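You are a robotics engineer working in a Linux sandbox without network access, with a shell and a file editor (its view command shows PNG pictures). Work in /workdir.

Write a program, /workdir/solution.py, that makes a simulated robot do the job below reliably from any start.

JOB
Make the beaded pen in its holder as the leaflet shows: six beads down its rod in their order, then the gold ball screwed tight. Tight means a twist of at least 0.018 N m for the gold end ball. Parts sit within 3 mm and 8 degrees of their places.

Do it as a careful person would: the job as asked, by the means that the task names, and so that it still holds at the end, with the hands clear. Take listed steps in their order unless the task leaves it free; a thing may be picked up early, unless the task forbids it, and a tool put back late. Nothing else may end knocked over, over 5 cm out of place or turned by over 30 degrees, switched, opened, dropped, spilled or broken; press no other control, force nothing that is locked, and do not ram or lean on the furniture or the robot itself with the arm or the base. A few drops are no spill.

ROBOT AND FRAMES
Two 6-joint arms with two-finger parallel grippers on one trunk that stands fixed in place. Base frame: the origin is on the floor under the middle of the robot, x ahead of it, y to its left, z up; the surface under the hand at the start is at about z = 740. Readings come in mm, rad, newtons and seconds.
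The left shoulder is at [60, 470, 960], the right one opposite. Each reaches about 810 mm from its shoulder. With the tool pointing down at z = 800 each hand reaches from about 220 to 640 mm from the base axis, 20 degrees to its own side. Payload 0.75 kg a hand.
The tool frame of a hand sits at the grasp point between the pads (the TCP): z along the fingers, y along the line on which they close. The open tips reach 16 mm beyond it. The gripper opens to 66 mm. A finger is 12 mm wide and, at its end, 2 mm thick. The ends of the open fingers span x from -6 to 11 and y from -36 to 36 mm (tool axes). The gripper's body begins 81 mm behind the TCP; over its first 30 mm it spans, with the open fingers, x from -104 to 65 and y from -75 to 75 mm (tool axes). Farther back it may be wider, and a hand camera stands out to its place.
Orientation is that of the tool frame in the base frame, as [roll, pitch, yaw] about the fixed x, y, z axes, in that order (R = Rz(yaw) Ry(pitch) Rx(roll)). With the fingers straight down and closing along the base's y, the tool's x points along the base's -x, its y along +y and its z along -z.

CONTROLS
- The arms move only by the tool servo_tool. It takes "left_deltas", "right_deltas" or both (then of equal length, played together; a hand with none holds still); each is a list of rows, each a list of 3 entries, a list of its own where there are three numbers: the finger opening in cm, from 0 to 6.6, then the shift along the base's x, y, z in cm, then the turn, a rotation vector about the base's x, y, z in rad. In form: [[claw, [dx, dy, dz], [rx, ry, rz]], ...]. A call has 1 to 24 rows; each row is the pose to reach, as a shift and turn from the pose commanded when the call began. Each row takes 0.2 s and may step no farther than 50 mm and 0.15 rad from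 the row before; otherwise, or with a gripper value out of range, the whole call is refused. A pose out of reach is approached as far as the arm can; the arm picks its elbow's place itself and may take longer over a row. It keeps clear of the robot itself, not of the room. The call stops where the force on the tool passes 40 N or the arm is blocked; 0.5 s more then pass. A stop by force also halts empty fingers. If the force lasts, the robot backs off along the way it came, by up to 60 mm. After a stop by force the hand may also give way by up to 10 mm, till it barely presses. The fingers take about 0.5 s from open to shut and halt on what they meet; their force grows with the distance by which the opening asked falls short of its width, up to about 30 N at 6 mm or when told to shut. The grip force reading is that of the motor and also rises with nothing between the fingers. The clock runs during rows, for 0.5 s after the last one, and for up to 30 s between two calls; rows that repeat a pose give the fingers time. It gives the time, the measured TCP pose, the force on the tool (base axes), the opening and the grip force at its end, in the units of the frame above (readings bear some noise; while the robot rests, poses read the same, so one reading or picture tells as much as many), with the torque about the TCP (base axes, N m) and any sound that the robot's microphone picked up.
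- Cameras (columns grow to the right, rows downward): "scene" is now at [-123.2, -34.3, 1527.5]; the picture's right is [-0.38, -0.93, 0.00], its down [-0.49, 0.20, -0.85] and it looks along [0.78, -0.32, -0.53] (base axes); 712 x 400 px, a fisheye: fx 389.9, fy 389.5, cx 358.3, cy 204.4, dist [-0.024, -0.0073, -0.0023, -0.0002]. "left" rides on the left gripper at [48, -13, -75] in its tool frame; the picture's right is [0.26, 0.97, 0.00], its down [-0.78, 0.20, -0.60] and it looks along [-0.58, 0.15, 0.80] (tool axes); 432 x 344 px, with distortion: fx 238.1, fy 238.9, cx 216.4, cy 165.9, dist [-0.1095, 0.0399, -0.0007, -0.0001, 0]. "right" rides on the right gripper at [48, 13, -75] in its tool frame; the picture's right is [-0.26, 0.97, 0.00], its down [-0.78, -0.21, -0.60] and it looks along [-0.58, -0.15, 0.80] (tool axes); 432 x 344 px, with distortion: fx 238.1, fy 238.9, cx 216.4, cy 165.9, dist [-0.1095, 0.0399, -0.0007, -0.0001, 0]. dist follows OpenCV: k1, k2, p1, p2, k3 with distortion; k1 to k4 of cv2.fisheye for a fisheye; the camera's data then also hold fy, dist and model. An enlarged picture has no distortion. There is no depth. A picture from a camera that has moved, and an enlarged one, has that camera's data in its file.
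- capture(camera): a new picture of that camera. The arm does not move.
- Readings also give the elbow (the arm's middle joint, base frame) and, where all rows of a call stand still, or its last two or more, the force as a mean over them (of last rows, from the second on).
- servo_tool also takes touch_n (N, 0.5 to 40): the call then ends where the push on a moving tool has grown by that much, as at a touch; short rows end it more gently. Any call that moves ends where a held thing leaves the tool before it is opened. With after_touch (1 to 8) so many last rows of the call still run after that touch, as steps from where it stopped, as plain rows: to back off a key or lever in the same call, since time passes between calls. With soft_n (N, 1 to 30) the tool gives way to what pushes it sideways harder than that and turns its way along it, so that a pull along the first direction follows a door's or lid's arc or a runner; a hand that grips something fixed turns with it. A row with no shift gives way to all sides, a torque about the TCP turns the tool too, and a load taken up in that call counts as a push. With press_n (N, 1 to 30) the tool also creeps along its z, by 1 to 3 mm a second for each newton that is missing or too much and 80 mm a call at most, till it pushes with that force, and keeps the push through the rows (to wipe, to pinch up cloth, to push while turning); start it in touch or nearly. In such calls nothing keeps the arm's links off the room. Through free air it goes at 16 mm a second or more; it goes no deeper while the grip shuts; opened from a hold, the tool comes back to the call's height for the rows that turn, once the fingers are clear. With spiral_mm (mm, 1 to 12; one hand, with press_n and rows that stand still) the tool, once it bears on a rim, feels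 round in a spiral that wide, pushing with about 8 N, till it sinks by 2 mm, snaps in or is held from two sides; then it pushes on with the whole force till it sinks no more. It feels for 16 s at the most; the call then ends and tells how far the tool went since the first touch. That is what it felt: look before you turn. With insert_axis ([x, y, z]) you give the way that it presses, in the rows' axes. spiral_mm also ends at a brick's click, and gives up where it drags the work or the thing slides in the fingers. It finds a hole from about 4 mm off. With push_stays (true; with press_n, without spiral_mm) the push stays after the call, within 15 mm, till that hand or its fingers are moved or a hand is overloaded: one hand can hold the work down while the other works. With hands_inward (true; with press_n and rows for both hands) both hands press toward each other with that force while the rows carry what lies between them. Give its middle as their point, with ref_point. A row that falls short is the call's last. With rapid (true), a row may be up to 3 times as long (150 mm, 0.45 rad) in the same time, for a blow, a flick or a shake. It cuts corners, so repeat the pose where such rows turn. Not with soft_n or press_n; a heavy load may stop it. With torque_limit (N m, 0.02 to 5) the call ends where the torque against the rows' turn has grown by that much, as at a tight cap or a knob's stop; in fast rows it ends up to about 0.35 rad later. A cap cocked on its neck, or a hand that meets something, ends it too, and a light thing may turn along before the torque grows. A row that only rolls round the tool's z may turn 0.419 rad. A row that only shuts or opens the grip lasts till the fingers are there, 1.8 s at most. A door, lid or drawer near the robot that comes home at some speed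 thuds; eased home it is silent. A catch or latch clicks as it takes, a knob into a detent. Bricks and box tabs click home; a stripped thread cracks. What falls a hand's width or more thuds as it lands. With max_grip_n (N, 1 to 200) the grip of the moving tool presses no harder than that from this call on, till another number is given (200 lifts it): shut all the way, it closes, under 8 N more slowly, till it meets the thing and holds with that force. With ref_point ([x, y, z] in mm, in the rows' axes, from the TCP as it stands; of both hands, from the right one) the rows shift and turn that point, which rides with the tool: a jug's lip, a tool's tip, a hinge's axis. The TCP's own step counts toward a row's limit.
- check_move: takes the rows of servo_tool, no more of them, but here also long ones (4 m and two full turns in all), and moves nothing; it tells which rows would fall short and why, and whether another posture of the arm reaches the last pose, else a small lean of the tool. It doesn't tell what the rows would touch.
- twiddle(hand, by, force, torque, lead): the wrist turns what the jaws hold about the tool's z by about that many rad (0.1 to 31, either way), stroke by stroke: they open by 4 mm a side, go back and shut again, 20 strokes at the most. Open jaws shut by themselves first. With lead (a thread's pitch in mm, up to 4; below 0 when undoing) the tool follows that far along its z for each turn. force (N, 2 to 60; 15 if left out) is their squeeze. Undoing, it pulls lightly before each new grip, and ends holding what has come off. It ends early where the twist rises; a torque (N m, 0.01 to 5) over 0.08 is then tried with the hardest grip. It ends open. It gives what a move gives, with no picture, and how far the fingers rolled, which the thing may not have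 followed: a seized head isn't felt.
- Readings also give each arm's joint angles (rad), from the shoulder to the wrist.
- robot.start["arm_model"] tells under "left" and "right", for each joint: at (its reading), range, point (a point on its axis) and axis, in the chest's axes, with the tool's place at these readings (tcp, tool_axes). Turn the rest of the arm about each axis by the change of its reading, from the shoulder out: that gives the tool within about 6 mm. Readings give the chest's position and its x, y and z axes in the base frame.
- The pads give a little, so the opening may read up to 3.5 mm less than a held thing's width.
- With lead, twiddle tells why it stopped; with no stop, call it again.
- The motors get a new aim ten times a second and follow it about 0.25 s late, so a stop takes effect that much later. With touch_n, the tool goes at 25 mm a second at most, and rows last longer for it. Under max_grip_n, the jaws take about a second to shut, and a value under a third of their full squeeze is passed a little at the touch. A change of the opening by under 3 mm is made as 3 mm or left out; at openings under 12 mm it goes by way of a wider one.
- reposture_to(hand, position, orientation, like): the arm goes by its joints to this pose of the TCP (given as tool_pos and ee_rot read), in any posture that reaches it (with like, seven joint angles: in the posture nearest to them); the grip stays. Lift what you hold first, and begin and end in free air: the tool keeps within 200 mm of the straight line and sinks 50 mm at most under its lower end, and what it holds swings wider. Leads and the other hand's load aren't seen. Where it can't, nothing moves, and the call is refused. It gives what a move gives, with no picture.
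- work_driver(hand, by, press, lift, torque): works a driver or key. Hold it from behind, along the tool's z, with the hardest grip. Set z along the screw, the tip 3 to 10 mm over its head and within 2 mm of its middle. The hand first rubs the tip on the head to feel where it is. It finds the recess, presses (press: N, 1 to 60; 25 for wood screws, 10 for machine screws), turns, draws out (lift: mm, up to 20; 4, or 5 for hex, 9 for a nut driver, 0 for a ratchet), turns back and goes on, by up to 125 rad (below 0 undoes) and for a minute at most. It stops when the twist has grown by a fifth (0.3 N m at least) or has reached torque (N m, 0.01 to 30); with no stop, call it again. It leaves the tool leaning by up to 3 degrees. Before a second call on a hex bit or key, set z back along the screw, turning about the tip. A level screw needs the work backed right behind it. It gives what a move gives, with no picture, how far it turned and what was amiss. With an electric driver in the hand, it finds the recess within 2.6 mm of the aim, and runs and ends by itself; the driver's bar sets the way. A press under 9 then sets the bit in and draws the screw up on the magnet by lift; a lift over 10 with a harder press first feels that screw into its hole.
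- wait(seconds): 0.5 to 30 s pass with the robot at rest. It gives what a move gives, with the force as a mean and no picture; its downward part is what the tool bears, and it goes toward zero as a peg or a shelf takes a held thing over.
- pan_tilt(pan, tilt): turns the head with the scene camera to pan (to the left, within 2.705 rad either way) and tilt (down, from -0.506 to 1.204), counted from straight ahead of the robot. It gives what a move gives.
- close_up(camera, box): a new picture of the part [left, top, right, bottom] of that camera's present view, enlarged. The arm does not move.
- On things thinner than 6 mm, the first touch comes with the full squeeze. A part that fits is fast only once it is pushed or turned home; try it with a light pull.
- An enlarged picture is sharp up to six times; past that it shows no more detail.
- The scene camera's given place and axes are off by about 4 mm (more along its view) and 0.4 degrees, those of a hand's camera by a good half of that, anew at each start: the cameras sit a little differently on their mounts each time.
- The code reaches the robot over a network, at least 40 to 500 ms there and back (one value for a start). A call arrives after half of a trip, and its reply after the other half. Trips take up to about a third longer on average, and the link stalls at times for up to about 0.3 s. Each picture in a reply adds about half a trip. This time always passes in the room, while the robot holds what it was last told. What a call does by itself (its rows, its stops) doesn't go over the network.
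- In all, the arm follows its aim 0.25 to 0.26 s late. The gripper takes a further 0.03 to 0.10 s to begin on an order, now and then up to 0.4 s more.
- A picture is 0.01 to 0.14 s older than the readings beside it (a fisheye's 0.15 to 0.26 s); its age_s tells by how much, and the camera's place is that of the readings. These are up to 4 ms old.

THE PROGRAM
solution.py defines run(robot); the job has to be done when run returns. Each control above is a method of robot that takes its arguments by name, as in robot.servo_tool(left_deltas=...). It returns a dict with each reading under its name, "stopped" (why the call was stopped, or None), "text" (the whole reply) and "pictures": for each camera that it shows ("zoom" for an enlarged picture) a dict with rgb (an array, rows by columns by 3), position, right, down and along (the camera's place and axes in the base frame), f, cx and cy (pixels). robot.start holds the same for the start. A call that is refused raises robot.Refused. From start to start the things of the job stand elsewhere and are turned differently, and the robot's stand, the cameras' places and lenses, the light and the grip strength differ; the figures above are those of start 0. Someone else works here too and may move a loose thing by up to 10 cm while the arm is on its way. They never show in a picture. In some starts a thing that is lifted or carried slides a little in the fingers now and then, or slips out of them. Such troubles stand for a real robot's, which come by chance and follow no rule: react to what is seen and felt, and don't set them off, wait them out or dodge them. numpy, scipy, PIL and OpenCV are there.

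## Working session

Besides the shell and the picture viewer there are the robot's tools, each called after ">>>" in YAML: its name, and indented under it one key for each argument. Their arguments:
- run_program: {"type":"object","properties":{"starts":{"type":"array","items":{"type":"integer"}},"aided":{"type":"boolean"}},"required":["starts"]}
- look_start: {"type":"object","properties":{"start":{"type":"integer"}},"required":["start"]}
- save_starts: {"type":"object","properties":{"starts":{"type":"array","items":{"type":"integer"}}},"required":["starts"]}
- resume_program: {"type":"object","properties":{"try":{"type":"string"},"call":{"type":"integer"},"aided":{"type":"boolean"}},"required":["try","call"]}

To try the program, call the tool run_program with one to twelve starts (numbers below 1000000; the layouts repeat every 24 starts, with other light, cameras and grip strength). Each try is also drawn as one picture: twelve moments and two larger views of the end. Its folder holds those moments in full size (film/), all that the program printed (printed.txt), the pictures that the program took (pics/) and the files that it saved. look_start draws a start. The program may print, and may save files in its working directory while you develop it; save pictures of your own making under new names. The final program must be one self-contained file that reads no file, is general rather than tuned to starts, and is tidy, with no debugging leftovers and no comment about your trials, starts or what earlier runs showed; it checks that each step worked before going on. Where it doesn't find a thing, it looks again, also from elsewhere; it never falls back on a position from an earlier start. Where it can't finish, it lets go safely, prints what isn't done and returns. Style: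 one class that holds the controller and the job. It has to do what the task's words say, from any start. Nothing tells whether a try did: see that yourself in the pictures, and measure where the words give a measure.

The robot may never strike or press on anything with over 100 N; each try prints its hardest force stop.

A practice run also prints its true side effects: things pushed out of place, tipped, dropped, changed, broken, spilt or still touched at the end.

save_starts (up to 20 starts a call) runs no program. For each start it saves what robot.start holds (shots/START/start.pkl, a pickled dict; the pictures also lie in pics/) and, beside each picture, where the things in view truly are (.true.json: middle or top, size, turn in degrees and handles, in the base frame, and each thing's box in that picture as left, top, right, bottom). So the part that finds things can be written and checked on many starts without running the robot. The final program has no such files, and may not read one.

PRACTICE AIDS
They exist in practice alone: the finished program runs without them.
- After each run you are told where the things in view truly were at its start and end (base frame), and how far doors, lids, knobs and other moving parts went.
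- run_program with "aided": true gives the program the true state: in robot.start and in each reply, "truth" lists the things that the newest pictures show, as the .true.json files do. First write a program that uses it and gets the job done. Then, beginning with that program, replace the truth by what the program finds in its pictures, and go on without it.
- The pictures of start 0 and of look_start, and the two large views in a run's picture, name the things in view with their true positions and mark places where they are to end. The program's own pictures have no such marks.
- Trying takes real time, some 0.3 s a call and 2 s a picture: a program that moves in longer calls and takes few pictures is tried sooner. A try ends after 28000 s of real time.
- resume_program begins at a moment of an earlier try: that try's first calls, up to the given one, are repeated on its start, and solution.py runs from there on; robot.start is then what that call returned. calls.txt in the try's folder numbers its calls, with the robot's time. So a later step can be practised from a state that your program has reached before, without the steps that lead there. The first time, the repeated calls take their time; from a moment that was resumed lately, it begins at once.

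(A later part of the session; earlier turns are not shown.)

```bash
cd /workdir; for s in 0 1 2 3 5 9; do echo "== $s"; grep -E "= stroke|STOPPED|is_down" runs/029_start$s/log.txt | sed -E 's/pink@.*//; s/ +[0-9.]+ += stroke by=/ /; s/resisted=False/-/; s/resisted=True/STOP/; s/elbow=[0-9.]+ before: gold@[0-9]+:\[[^ ]+ [^ ]+ //; s/\.0\] t[0-9]+ / /; s/ +[0-9.]+ += is_down/ DOWN?/; s/gold@.*\.0, //' | tr '\n' '|' | tr -s ' '; echo; done
```

```text
== 0
 449 0.60 - 919 y-149 | 454 1.00 - 919 y161 | 462 1.67 - 918 y55 | 467 2.66 - 918 y-109 | 474 3.14 - 918 y67 | 479 3.14 - 917 y-115 | 484 3.14 - 917 y65 | 489 3.14 - 917 y-114 | 496 3.14 - 916 y68 | 500 744.2 STOPPED stopped in row 7 (right hand): the torque grew by the amount asked [4.4, 4.2, 3.0] [-0.03, 0.11, -0.03] 15.3| 501 3.14 STOP 916 y-63 | 504 DOWN? False 916 y-63| 508 751.8 STOPPED stopped in row 3 (right hand): the torque grew by the amount asked [3.8, 4.8, 3.3] [-0.11, 0.15, -0.05] 14.7| 509 1.97 STOP 916 y-89 | 512 DOWN? False 916 y-89| 520 1.97 - 916 y158 | 527 3.14 - 916 y-24 | 532 3.14 - 915 y156 | 537 3.14 - 915 y-24 | 543 801.1 STOPPED stopped in row 7 (right hand): the torque grew by the amount asked [-2.7, -3.1, 0.2] [0.0, 0.02, -0.09] 15.1| 544 3.14 STOP 915 y-161 | 547 DOWN? True 915 y-161| 559 0.80 - 915 y-175 | 563 821.5 STOPPED stopped in row 3 (right hand): the torque grew by the amount asked [-0.4, 0.9, 0.1] [-0.08, 0.05, -0.03] 15.1| 564 0.80 STOP 915 y171 | 567 DOWN? True 915 y171| 570 0.80 - 915 y140 | 573 DOWN? True 915 y140| 576 0.80 - 915 y133 | 579 DOWN? True 915 y133|
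== 1
 432 0.60 - 919 y-53 | 439 1.00 - 919 y-103 | 444 1.67 - 918 y151 | 451 2.66 - 918 y-13 | 456 3.14 - 918 y164 | 467 3.14 - 917 y-18 | 475 3.14 - 917 y161 | 480 3.14 - 917 y-18 | 488 3.14 - 916 y162 | 495 3.14 - 916 y-19 | 501 733.9 STOPPED stopped in row 8 (left hand): the torque grew by the amount asked [-1.2, 1.2, -0.3] [0.0, -0.01, -0.01] 14.6| 502 3.14 STOP 916 y-172 | 505 DOWN? True 916 y-172| 514 0.80 - 916 y141 | 519 0.80 - 916 y100 | 525 760.0 STOPPED stopped in row 3 (left hand): the torque grew by the amount asked [1.4, -1.0, -0.4] [0.04, 0.21, 0.01] 14.2| 526 0.80 STOP 915 y54 | 529 DOWN? True 915 y54| 534 0.80 - 915 y9 | 537 DOWN? True 915 y9| 543 0.80 - 915 y-39 | 546 DOWN? True 915 y-39|
== 2
 455 0.60 - 919 y-146 | 460 0.84 - 919 y170 | 466 676.0 STOPPED stopped in row 3 (left hand): the torque grew by the amount asked [-0.8, -0.5, -0.6] [0.01, -0.04, -0.03] 15.0| 467 1.12 STOP 919 y132 | 470 DOWN? False 919 y132| 477 686.6 STOPPED stopped in row 3 (left hand): the torque grew by the amount asked [5.2, -5.7, 2.6] [0.09, 0.04, -0.06] 15.0| 478 1.04 STOP 919 y98 | 481 DOWN? False 919 y98| 486 694.7 STOPPED stopped in row 3 (left hand): the torque grew by the amount asked [4.0, -3.4, 0.7] [0.04, 0.13, -0.05] 14.6| 487 1.04 STOP 918 y50 | 490 DOWN? False 918 y50| 496 703.9 STOPPED stopped in row 3 (left hand): the torque grew by the amount asked [6.3, -5.2, 5.2] [0.15, 0.12, -0.05] 15.3| 497 1.04 STOP 918 y-8 | 500 DOWN? False 918 y-8| 508 715.6 STOPPED stopped in row 3 (left hand): the torque grew by the amount asked [4.0, -3.5, 2.8] [0.05, 0.08, -0.06] 14.3| 509 1.04 STOP 918 y-38 | 512 DOWN? False 918 y-38| 516 722.8 STOPPED stopped in row 3 (left hand): the torque grew by the amount asked [3.5, -3.2, 1.8] [0.08, 0.02, -0.09] 15.3| 517 1.04 STOP 918 y-82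 | 520 DOWN? False 918 y-82| 525 731.5 STOPPED stopped in row 3 (left hand): the torque grew by the amount asked [3.8, -4.5, 1.5] [-0.04, -0.05, -0.05] 15.3| 526 1.04 STOP 918 y-135 | 529 DOWN? False 918 y-135| 533 738.5 STOPPED stopped in row 3 (left hand): the torque grew by the amount asked [4.4, -3.8, 2.1] [0.06, 0.04, -0.07] 15.0| 534 1.04 STOP 918 y-166 | 537 DOWN? False 918 y-166| 543 747.6 STOPPED stopped in row 3 (left hand): the torque grew by the amount asked [5.5, -4.5, 2.6] [0.07, 0.04, -0.07] 15.6| 544 1.04 STOP 918 y155 | 547 DOWN? False 918 y155| 553 757.5 STOPPED stopped in row 3 (left hand): the torque grew by the amount asked [2.1, -3.2, 2.6] [0.03, -0.03, -0.02] 15.6| 554 1.04 STOP 918 y113 | 557 DOWN? False 918 y113| 564 767.9 STOPPED stopped in row 3 (left hand): the torque grew by the amount asked [2.6, -2.3, 1.0] [0.08, -0.01, -0.05] 15.6| 565 1.04 STOP 918 y71 | 568 DOWN? False 918 y71| 570 773.7 STOPPED stopped in row 3 (left hand): the torque grew by the amount asked [0.0, 1.5, 0.2] [0.0, 0.02, -0.06] 15.3| 571 1.04 STOP 918 y37 | 574 DOWN? False 918 y37| 580 1.04 - 918 y-10 | 586 790.5 STOPPED stopped in row 4 (left hand): the torque grew by the amount asked [4.9, -4.9, 3.4] [0.11, 0.24, -0.11] 15.6| 587 1.28 STOP 918 y-58 | 590 DOWN? False 918 y-58| 599 803.5 STOPPED stopped in row 3 (left hand): the torque grew by the amount asked [0.6, -1.2, 0.2] [0.0, -0.01, -0.04] 15.3| 600 1.04 STOP 917 y-92 | 603 DOWN? False 917 y-92| 617 820.9 STOPPED stopped in row 3 (left hand): the torque grew by the amount asked [4.3, -3.4, 0.9] [0.07, -0.03, -0.09] 15.3| 618 1.04 STOP 917 y-131 | 621 DOWN? False 917 y-131| 628 830.8 STOPPED stopped in row 3 (left hand): the torque grew by the amount asked [4.4, -2.5, 2.6] [0.08, -0.01, -0.06] 15.0| 629 1.04 STOP 917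 y-163 | 632 DOWN? False 917 y-163| 637 839.5 STOPPED stopped in row 3 (left hand): the torque grew by the amount asked [-1.4, 3.3, 0.5] [0.05, -0.07, -0.08] 15.6| 638 1.04 STOP 917 y149 | 641 DOWN? False 917 y149| 648 849.9 STOPPED stopped in row 3 (left hand): the torque grew by the amount asked [2.3, -1.3, 1.1] [0.1, -0.02, -0.03] 15.3| 649 1.04 STOP 917 y91 | 652 DOWN? False 917 y91| 657 858.4 STOPPED stopped in row 3 (left hand): the torque grew by the amount asked [2.7, -1.1, -0.6] [0.03, 0.06, -0.05] 15.0| 658 1.04 STOP 917 y48 | 661 DOWN? False 917 y48| 665 865.5 STOPPED stopped in row 3 (left hand): the torque grew by the amount asked [-1.2, 3.1, 0.3] [0.03, 0.04, -0.03] 15.6| 666 1.04 STOP 917 y6 | 669 DOWN? False 917 y6| 671 871.6 STOPPED stopped in row 3 (left hand): the torque grew by the amount asked [0.4, -0.5, -0.2] [0.02, 0.05, -0.06] 15.0| 672 1.04 STOP 917 y-44 | 675 DOWN? False 917 y-44| 677 877.6 STOPPED stopped in row 3 (left hand): the torque grew by the amount asked [5.3, -3.8, 3.5] [0.04, 0.15, -0.05] 15.0| 678 1.04 STOP 917 y-78 | 681 DOWN? False 917 y-78| 688 888.5 STOPPED stopped in row 3 (left hand): the torque grew by the amount asked [1.6, -1.8, -0.2] [0.1, 0.16, -0.08] 16.0| 689 1.04 STOP 917 y-121 | 692 DOWN? False 917 y-121| 697 897.0 STOPPED stopped in row 3 (left hand): the torque grew by the amount asked [0.4, -0.2, -0.1] [-0.04, -0.02, -0.07] 15.3| 698 1.04 STOP 917 y-175 | 701 DOWN? False 917 y-175| 709 908.4 STOPPED stopped in row 3 (left hand): the torque grew by the amount asked [4.2, -2.7, 1.3] [0.09, 0.02, -0.04] 14.3| 710 1.04 STOP 916 y107 | 713 DOWN? False 916 y107| 721 919.6 STOPPED stopped in row 3 (left hand): the torque grew by the amount asked [2.5, -1.7, -0.1] [-0.02, -0.05, -0.08] 15.3| 722 1.04 STOP 916 y73 | 725 DOWN?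 False 916 y73| 732 929.9 STOPPED stopped in row 3 (left hand): the torque grew by the amount asked [0.3, -0.2, 0.3] [-0.01, -0.04, -0.04] 15.0| 733 1.04 STOP 916 y50 | 736 DOWN? False 916 y50| 745 942.7 STOPPED stopped in row 3 (left hand): the torque grew by the amount asked [1.2, -0.9, 0.6] [0.03, 0.02, -0.05] 15.0| 746 1.04 STOP 916 y11 | 749 DOWN? False 916 y11| 755 952.3 STOPPED stopped in row 3 (left hand): the torque grew by the amount asked [-2.5, 1.8, -0.3] [0.04, 0.01, -0.06] 15.6| 756 1.04 STOP 916 y-38 | 759 DOWN? False 916 y-38| 764 1.04 - 916 y-98 | 779 1.28 - 916 y-171 | 786 983.5 STOPPED stopped in row 4 (left hand): the torque grew by the amount asked [5.3, -3.8, 2.4] [0.03, 0.06, -0.08] 15.0| 787 1.28 STOP 916 y136 | 790 DOWN? True 916 y136| 796 992.9 STOPPED stopped in row 3 (left hand): the torque grew by the amount asked [0.0, 0.2, 0.2] [0.12, 0.06, -0.03] 15.0| 797 0.80 STOP 916 y105 | 800 DOWN? True 916 y105| 807 0.80 - 916 y61 | 810 DOWN? False 916 y61| 823 1019.2 STOPPED stopped in row 3 (left hand): the torque grew by the amount asked [1.7, -1.7, 0.6] [-0.03, 0.0, -0.06] 15.0| 824 1.04 STOP 916 y13 | 827 DOWN? True 916 y13| 845 1040.7 STOPPED stopped in row 3 (left hand): the torque grew by the amount asked [1.0, -0.6, -0.1] [0.01, -0.04, -0.07] 15.0| 846 0.80 STOP 915 y-35 | 849 DOWN? True 915 y-35| 856 0.80 - 915 y-82 | 859 DOWN? True 915 y-82| 873 0.80 - 915 y-131 | 876 DOWN? True 915 y-131|
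== 3
 513 0.60 - 919 y-49 | 521 1.00 - 919 y-103 | 528 781.8 STOPPED stopped in row 4 (left hand): the torque grew by the amount asked [0.1, -0.5, -0.1] [0.0, -0.05, -0.07] 15.0| 529 1.44 STOP 918 y176 | 532 DOWN? False 918 y176| 539 793.1 STOPPED stopped in row 4 (left hand): the torque grew by the amount asked [-2.5, 2.1, -0.3] [0.01, -0.02, -0.03] 15.2| 540 1.31 STOP 918 y126 | 543 DOWN? False 918 y126| 551 805.1 STOPPED stopped in row 3 (left hand): the torque grew by the amount asked [-0.4, 1.6, -0.5] [0.0, -0.03, -0.03] 14.6| 552 1.31 STOP 918 y99 | 555 DOWN? False 918 y99| 557 811.5 STOPPED stopped in row 3 (left hand): the torque grew by the amount asked [-0.7, 0.1, -0.4] [0.05, -0.04, -0.05] 14.4| 558 1.31 STOP 918 y62 | 561 DOWN? False 918 y62| 568 822.3 STOPPED stopped in row 4 (left hand): the torque grew by the amount asked [4.6, -3.4, 0.7] [0.07, 0.1, -0.02] 15.2| 569 1.31 STOP 918 y13 | 572 DOWN? False 918 y13| 578 832.5 STOPPED stopped in row 4 (left hand): the torque grew by the amount asked [6.2, -6.6, 3.6] [0.03, 0.03, -0.05] 14.8| 579 1.31 STOP 918 y-40 | 582 DOWN? False 918 y-40| 590 844.5 STOPPED stopped in row 3 (left hand): the torque grew by the amount asked [5.2, -4.0, 1.0] [0.13, 0.04, -0.03] 14.8| 591 1.31 STOP 918 y-77 | 594 DOWN? False 918 y-77| 599 853.5 STOPPED stopped in row 4 (left hand): the torque grew by the amount asked [-0.4, -0.6, 0.4] [-0.02, -0.04, -0.03] 14.8| 600 1.31 STOP 918 y-129 | 603 DOWN? False 918 y-129| 608 862.6 STOPPED stopped in row 3 (left hand): the torque grew by the amount asked [6.8, -6.2, 3.3] [0.09, 0.09, -0.03] 14.4| 609 1.31 STOP 918 y-165 | 612 DOWN? False 918 y-165| 619 873.7 STOPPED stopped in row 4 (left hand): the torque grew by the amount asked [3.5, -2.1, -0.8] [0.01, 0.1, -0.03] 14.4| 620 1.31 STOP 918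 y140 | 623 DOWN? False 918 y140| 630 1.31 - 918 y70 | 639 1.81 - 917 y-21 | 647 1.81 - 917 y-111 | 654 1.81 - 917 y154 | 659 1.81 - 917 y53 | 664 1.81 - 917 y-60 | 671 1.81 - 916 y-161 | 678 1.81 - 916 y108 | 683 1.81 - 916 y19 | 688 1.81 - 916 y-71 | 693 1.81 - 916 y-160 | 698 1.81 - 916 y111 | 703 976.5 STOPPED stopped in row 1 (left hand): the force on the tool passed its limit at 40 N (the readings are from after the stop) [-3.5, 3.1, -0.1] [-0.06, 0.0, -0.04] 25.2| 719 997.9 STOPPED stopped in row 2 (left hand): the torque grew by the amount asked [0.2, 1.8, 0.7] [0.04, 0.16, -0.06] 15.2| 720 0.60 STOP 915 y42 | 723 DOWN? True 915 y42| 737 1017.3 STOPPED stopped in row 3 (left hand): the torque grew by the amount asked [-0.8, 0.0, -0.3] [0.0, 0.0, -0.05] 15.0| 738 0.80 STOP 915 y12 | 741 DOWN? True 915 y12| 744 0.80 - 915 y-38 | 747 DOWN? True 915 y-38| 757 0.80 - 915 y-80 | 760 DOWN? True 915 y-80|
== 5
 361 0.60 - 919 y30 | 366 1.00 - 919 y-22 | 373 1.67 - 918 y-128 | 378 2.66 - 918 y73 | 383 3.14 - 918 y-119 | 388 3.14 - 917 y61 | 393 3.14 - 917 y-118 | 398 3.14 - 917 y60 | 410 3.14 - 916 y-118 | 415 3.14 - 916 y61 | 423 3.14 - 916 y-120 | 431 3.14 - 915 y62 | 435 640.3 STOPPED stopped in row 8 (left hand): the torque grew by the amount asked [3.7, -3.0, 3.1] [0.16, 0.11, -0.09] 15.3| 436 3.14 STOP 915 y-109 | 439 DOWN? True 915 y-109| 447 0.80 - 915 y-146 | 452 0.80 - 915 y175 | 461 0.80 - 915 y130 | 468 675.0 STOPPED stopped in row 3 (left hand): the torque grew by the amount asked [2.9, -3.5, 0.3] [0.09, 0.04, 0.02] 14.7| 469 0.80 STOP 915 y92 | 472 DOWN? True 915 y92| 479 0.80 - 915 y47 | 482 DOWN? True 915 y47| 487 0.80 - 915 y8 | 490 DOWN? True 915 y8|
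== 9
 473 0.60 - 919 y55 | 482 1.00 - 919 y-11 | 487 1.38 - 919 y-80 | 493 718.5 STOPPED stopped in row 5 (left hand): the torque grew by the amount asked [-0.2, -0.3, -0.6] [-0.02, -0.06, -0.06] 15.6| 494 1.69 STOP 918 y-150 | 497 DOWN? False 918 y-150| 503 728.4 STOPPED stopped in row 4 (left hand): the torque grew by the amount asked [1.1, -1.4, -0.3] [0.06, 0.07, -0.04] 15.6| 504 1.24 STOP 918 y168 | 507 DOWN? False 918 y168| 517 1.24 - 918 y114 | 523 751.3 STOPPED stopped in row 5 (left hand): the torque grew by the amount asked [1.1, -0.8, 0.1] [0.1, -0.01, -0.05] 15.2| 524 1.69 STOP 918 y53 | 527 DOWN? False 918 y53| 533 760.7 STOPPED stopped in row 3 (left hand): the torque grew by the amount asked [0.8, 0.2, -0.3] [0.03, -0.06, -0.08] 14.4| 534 1.24 STOP 918 y9 | 537 DOWN? False 918 y9| 545 773.4 STOPPED stopped in row 4 (left hand): the torque grew by the amount asked [2.0, -2.8, 0.7] [0.08, -0.02, -0.03] 22.4| 546 1.24 STOP 919 y149 | 549 DOWN? False 919 y149| 556 1.24 - 919 y75 | 563 1.69 - 919 y-17 | 569 800.5 STOPPED stopped in row 5 (left hand): the torque grew by the amount asked [2.7, -1.5, 0.1] [0.03, 0.02, -0.11] 15.2| 570 1.69 STOP 918 y-95 | 573 DOWN? False 918 y-95| 583 1.24 - 918 y-157 | 587 820.8 STOPPED stopped in row 4 (left hand): the torque grew by the amount asked [6.0, -5.6, 4.0] [0.05, 0.04, -0.08] 14.8| 588 1.69 STOP 918 y146 | 591 DOWN? False 918 y146| 593 827.1 STOPPED stopped in row 4 (left hand): the torque grew by the amount asked [-3.4, 3.8, -0.3] [0.06, 0.05, -0.07] 14.4| 594 1.24 STOP 918 y95 | 597 DOWN? False 918 y95| 599 833.6 STOPPED stopped in row 4 (left hand): the torque grew by the amount asked [-3.0, 3.2, -0.6] [-0.03, -0.02, -0.08] 14.4| 600 1.24 STOP 918 y47 | 603 DOWN? False 918 y47| 608 842.4 STOPPED stopped in row 4 (left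 hand): the torque grew by the amount asked [1.4, -0.5, 1.3] [0.07, -0.02, -0.08] 15.2| 609 1.24 STOP 918 y11 | 612 DOWN? False 918 y11| 616 850.4 STOPPED stopped in row 4 (left hand): the torque grew by the amount asked [-3.6, 2.4, 0.9] [0.02, 0.03, -0.05] 14.4| 617 1.24 STOP 918 y-43 | 620 DOWN? False 918 y-43| 625 1.24 - 918 y-106 | 633 869.8 STOPPED stopped in row 5 (left hand): the torque grew by the amount asked [6.5, -5.0, 4.7] [0.04, 0.19, -0.01] 14.4| 634 1.69 STOP 918 y-176 | 637 DOWN? False 918 y-176| 644 881.6 STOPPED stopped in row 4 (left hand): the torque grew by the amount asked [1.8, -0.6, -0.2] [0.03, 0.01, -0.02] 15.2| 645 1.24 STOP 917 y127 | 648 DOWN? False 917 y127| 657 895.3 STOPPED stopped in row 4 (left hand): the torque grew by the amount asked [0.6, -0.2, -0.6] [0.07, 0.08, -0.07] 15.2| 658 1.24 STOP 917 y93 | 661 DOWN? False 917 y93| 668 1.24 - 917 y26 | 683 924.2 STOPPED stopped in row 4 (left hand): the torque grew by the amount asked [5.7, -4.5, -0.4] [0.11, -0.01, -0.06] 14.8| 684 1.69 STOP 917 y-36 | 687 DOWN? False 917 y-36| 689 930.6 STOPPED stopped in row 4 (left hand): the torque grew by the amount asked [6.0, -4.1, 1.9] [0.08, 0.1, -0.05] 15.2| 690 1.24 STOP 917 y-81 | 693 DOWN? False 917 y-81| 700 942.4 STOPPED stopped in row 4 (left hand): the torque grew by the amount asked [3.2, -1.9, -0.6] [0.1, 0.05, -0.06] 15.2| 701 1.24 STOP 917 y-145 | 704 DOWN? False 917 y-145| 706 950.4 STOPPED stopped in row 4 (left hand): the held thing left the tool [-1.3, 3.1, -0.8] [-0.01, -0.06, -0.04] 0.0| 724 0.60 - 917 y125 | 735 1.00 - 917 y75 | 744 995.9 STOPPED stopped in row 4 (left hand): the torque grew by the amount asked [0.5, 0.4, -1.1] [0.04, 0.06, -0.03] 15.6| 745 1.38 STOP 916 y-2 | 748 DOWN? False 916 y-2| 750 1002.5 STOPPED stopped in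 row 4 (left hand): the torque grew by the amount asked [-3.3, 2.8, 0.2] [0.03, -0.01, -0.07] 14.8| 751 1.24 STOP 916 y-50 | 754 DOWN? False 916 y-50| 756 1008.9 STOPPED stopped in row 4 (left hand): the torque grew by the amount asked [-0.6, 1.5, 0.0] [0.02, -0.03, -0.07] 15.2| 757 1.24 STOP 916 y-85 | 760 DOWN? False 916 y-85| 766 1019.3 STOPPED stopped in row 4 (left hand): the torque grew by the amount asked [0.1, 2.3, -0.4] [-0.05, 0.0, -0.04] 14.8| 767 1.24 STOP 916 y-131 | 770 DOWN? False 916 y-131| 775 1028.3 STOPPED stopped in row 4 (left hand): the torque grew by the amount asked [3.8, -2.8, 1.2] [0.1, 0.09, -0.04] 14.8| 776 1.24 STOP 916 y-171 | 779 DOWN? False 916 y-171| 781 1034.5 STOPPED stopped in row 3 (left hand): the torque grew by the amount asked [3.2, -4.3, 2.6] [0.02, 0.08, -0.05] 14.8| 782 1.24 STOP 916 y138 | 785 DOWN? False 916 y138| 791 1044.4 STOPPED stopped in row 4 (left hand): the torque grew by the amount asked [4.0, -2.8, 0.6] [0.13, 0.09, -0.05] 15.2| 792 1.24 STOP 916 y96 | 795 DOWN? False 916 y96| 800 1053.9 STOPPED stopped in row 4 (left hand): the torque grew by the amount asked [-1.8, 1.0, 1.3] [0.0, -0.03, -0.1] 15.6| 801 1.24 STOP 916 y35 | 804 DOWN? True 916 y35| 806 1060.4 STOPPED stopped in row 3 (left hand): the torque grew by the amount asked [0.6, -0.3, 0.1] [0.08, 0.18, -0.07] 14.4| 807 0.80 STOP 916 y11 | 810 DOWN? False 916 y11| 821 1076.5 STOPPED stopped in row 4 (left hand): the torque grew by the amount asked [3.3, -3.1, 0.3] [0.09, 0.16, -0.03] 16.0| 822 1.24 STOP 916 y-64 | 825 DOWN? True 916 y-64| 831 1086.9 STOPPED stopped in row 3 (left hand): the torque grew by the amount asked [0.9, 0.1, 0.0] [0.0, -0.02, -0.06] 15.6| 832 0.80 STOP 916 y-105 | 835 DOWN? True 916 y-105| 842 0.80 - 915 y-167 | 845 DOWN? True 915 y-167|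 850 0.80 - 915 y144 | 853 DOWN? True 915 y144|
```

```bash
cd /workdir; grep -n "purp" runs/029_start11/log.txt | tail -22 | cut -c1-150 | head -8; awk '$1>=606 && $1<=640' runs/029_start11/log.txt | cut -c1-200 | sed 's/sag=.*//'; ls runs/029_start11/dbg | grep -E "^1(5[3-9]|6[01])" | grep jpg
```

```text
508: 424  616.6  track #100 purp d=[0.1 0.1 -2.9] tool=[8.8 8.0 28.5] axis=[-0.7 0.4]+ sc=0.71 hole=0.31 0.1s
521: 434  626.0  track #103 purp d=[0.1 0.3 -2.7] tool=[6.9 4.1 24.1] axis=[-1.0 -0.2]+ sc=0.73 hole=0.37 0.1s
530: 440  631.9  track #105 purp d=[-0.4 0.1 -2.6] tool=[5.1 6.5 24.0] axis=[11.0 -4.5]+ sc=0.70 hole=0.30 0.1s
542: 449  640.9  track #108 purp d=[0.9 -0.5 -2.6] tool=[6.3 4.1 21.3] axis=[3.8 -4.4]+ sc=0.71 hole=0.23 0.1s
563: 467  661.5  track #113 purp d=[0.7 -0.2 -2.2] tool=[5.3 4.5 24.5] axis=[-0.7 0.0]+ sc=0.71 hole=0.28 0.1s
575: 476  669.6  track #116 purp d=[0.4 -0.3 -2.2] tool=[5.7 5.6 23.4] axis=[-0.3 -0.5]+ sc=0.69 hole=0.35 0.1s
588: 486  679.4  track #119 purp d=[0.8 -0.5 -2.2] tool=[5.2 2.5 23.0] axis=[0.8 -3.0]+ sc=0.71 hole=0.21 0.1s
599: 494  687.1  track #122 purp d=[-0.2 -0.5 -2.3] tool=[4.8 1.7 22.1] axis=[6.6 -2.5]+ sc=0.72 hole=0.25 0.1s
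 606  810.2   = move err=[1.1 0.6 -0.4] dq=[-2 -3 8 -1 -10 -4] --++-- 
 607  810.2   track #153 gold d=[0.2 -0.1 -0.0] tool=[1.9 -0.7 6.0] axis=[0.5 0.2]+ sc=0.91 hole=0.00 0.1s
 608  811.8  = set_fingers 0 -> 15.5 F=[6.8 -6.9 1.5] M=0.013
 610  815.1  = set_fingers 26 -> 25.9 F=[3.3 -5.5 -0.5] M=0.078
 610  815.1  = stroke by=1.81 resisted=False elbow=0.89 before: gold@610:[477.0, 10.0, 916.0] t1 y-30 pink@610:[476.0, 10.0, 829.0] t1 y-90
 612  816.9  track #154 gold d=[1.4 -0.8 0.1] tool=[3.6 -3.6 8.3] axis=[1.2 -0.1]+ sc=0.92 hole=0.00 0.1s
 612  816.9  > close_in l gold . [0.5 0.0 7.5] R
 613  818.4   = move err=[-0.7 0.6 -0.9] dq=[0 0 3 -1 2 -1] ++-++- 
 614  818.4   track #155 gold d=[-0.0 0.1 -0.2] tool=[0.4 -0.4 6.7] axis=[1.1 -0.2]+ sc=0.90 hole=0.00 0.1s
 615  819.9  = set_fingers 0 -> 15.9 F=[-7.2 7.4 -0.2] M=-0.012
 617  824.7  = set_fingers 26 -> 26.3 F=[-0.8 1.3 0.0] M=0.008
 617  824.7  = stroke by=1.81 resisted=False elbow=0.86 before: gold@617:[475.0, 10.0, 916.0] t0 y-121 pink@617:[475.0, 10.0, 829.0] t0 y-90
 619  826.4  track #156 gold d=[-1.7 0.6 0.2] tool=[1.2 -1.5 1.0] axis=[-0.1 0.1]+ sc=0.89 hole=0.00 0.1s
 619  826.4  > close_in l gold . [0.5 0.0 7.5] R
 620  828.0   = move err=[0.6 -0.6 -0.1] dq=[1 1 -1 -4 -4 6] +-++-- 
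 621  828.0   track #157 gold d=[0.3 0.2 -0.3] tool=[1.5 0.8 6.6] axis=[0.3 0.1]+ sc=0.93 hole=0.00 0.1s
 622  829.6  = set_fingers 0 -> 16.3 F=[6.7 -7.7 1.0] M=0.042
 624  832.9  = set_fingers 26 -> 25.9 F=[-2.5 1.6 -0.8] M=0.022
 624  832.9  = stroke by=1.81 resisted=False elbow=0.90 before: gold@624:[475.0, 10.0, 916.0] t0 y149 pink@624:[475.0, 10.0, 829.0] t0 y-90
 626  834.7  track #158 gold d=[-0.1 -0.3 -0.4] tool=[0.7 0.1 7.5] axis=[0.6 -0.0]+ sc=0.93 hole=0.00 0.1s
 626  834.7  > close_in l gold . [0.5 0.0 7.5] R
 627  836.2  = set_fingers 0 -> 16.3 F=[-2.1 2.0 -0.4] M=-0.060
 628  839.1  STOPPED stopped in row 5 (left hand): the torque grew by the amount asked [-0.1, -1.1, 0.1] [0.08, 0.04, -0.05] 15.5
 629  840.1  = set_fingers 26 -> 25.5 F=[-0.6 0.7 -0.3] M=0.003
 629  840.1  = stroke by=1.81 resisted=True elbow=0.90 before: gold@629:[475.0, 10.0, 916.0] t0 y59 pink@629:[475.0, 10.0, 829.0] t0 y-90
 631  841.4  track #159 gold d=[-0.1 -0.2 0.1] tool=[-2.0 -0.4 11.7] axis=[-0.2 -0.0]+ sc=0.93 hole=0.00 0.1s
 632  841.4  track #160 purp NONE
 632  841.4  RAISE RuntimeError("the last bead doesn't show on the rod")
 632  841.4 > clear_hand l
 634  846.3  = move err=[-7.4 3.6 5.5] dq=[-5 -22 6 -2 18 3] +++--- 
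 635  847.1 > tighten l
 637  851.7  = move err=[0.1 0.1 38.7] dq=[-2 24 -172 4 137 -86] --+--+ 
 638  851.7  recog #161 gold d=[-0.1 -1.1 -1.7] tool=[27.8 -3.6 102.1] axis=[-0.1 -0.0]+ sc=0.90 hole=0.00 0.5s
 638  851.7  > close_in l gold . [0.5 0.0 7.5] R
 639  854.6   = move err=[2.5 -0.6 -2.9] dq=[-2 46 -82 0 67 -46] +++--+ 
 640  854.6   track #162 gold d=[-0.2 0.4 -0.3] tool=[8.2 -1.0 20.3] axis=[0.0 -0.1]+ sc=0.88 hole=0.00 0.1s
153_607_track_gold.jpg
154_612_track_gold.jpg
155_614_track_gold.jpg
156_619_track_gold.jpg
157_621_track_gold.jpg
158_626_track_gold.jpg
159_631_track_gold.jpg
160_632_track_purp.jpg
161_638_recog_gold.jpg
```

```bash
cd /workdir && ls && wc -l dev/parts/*.py
```

```text
dev
pics
runs
shots
solution.py
start0
  235 dev/parts/1_head.py
  406 dev/parts/2_vision.py
  611 dev/parts/3_job.py
 1252 total
```

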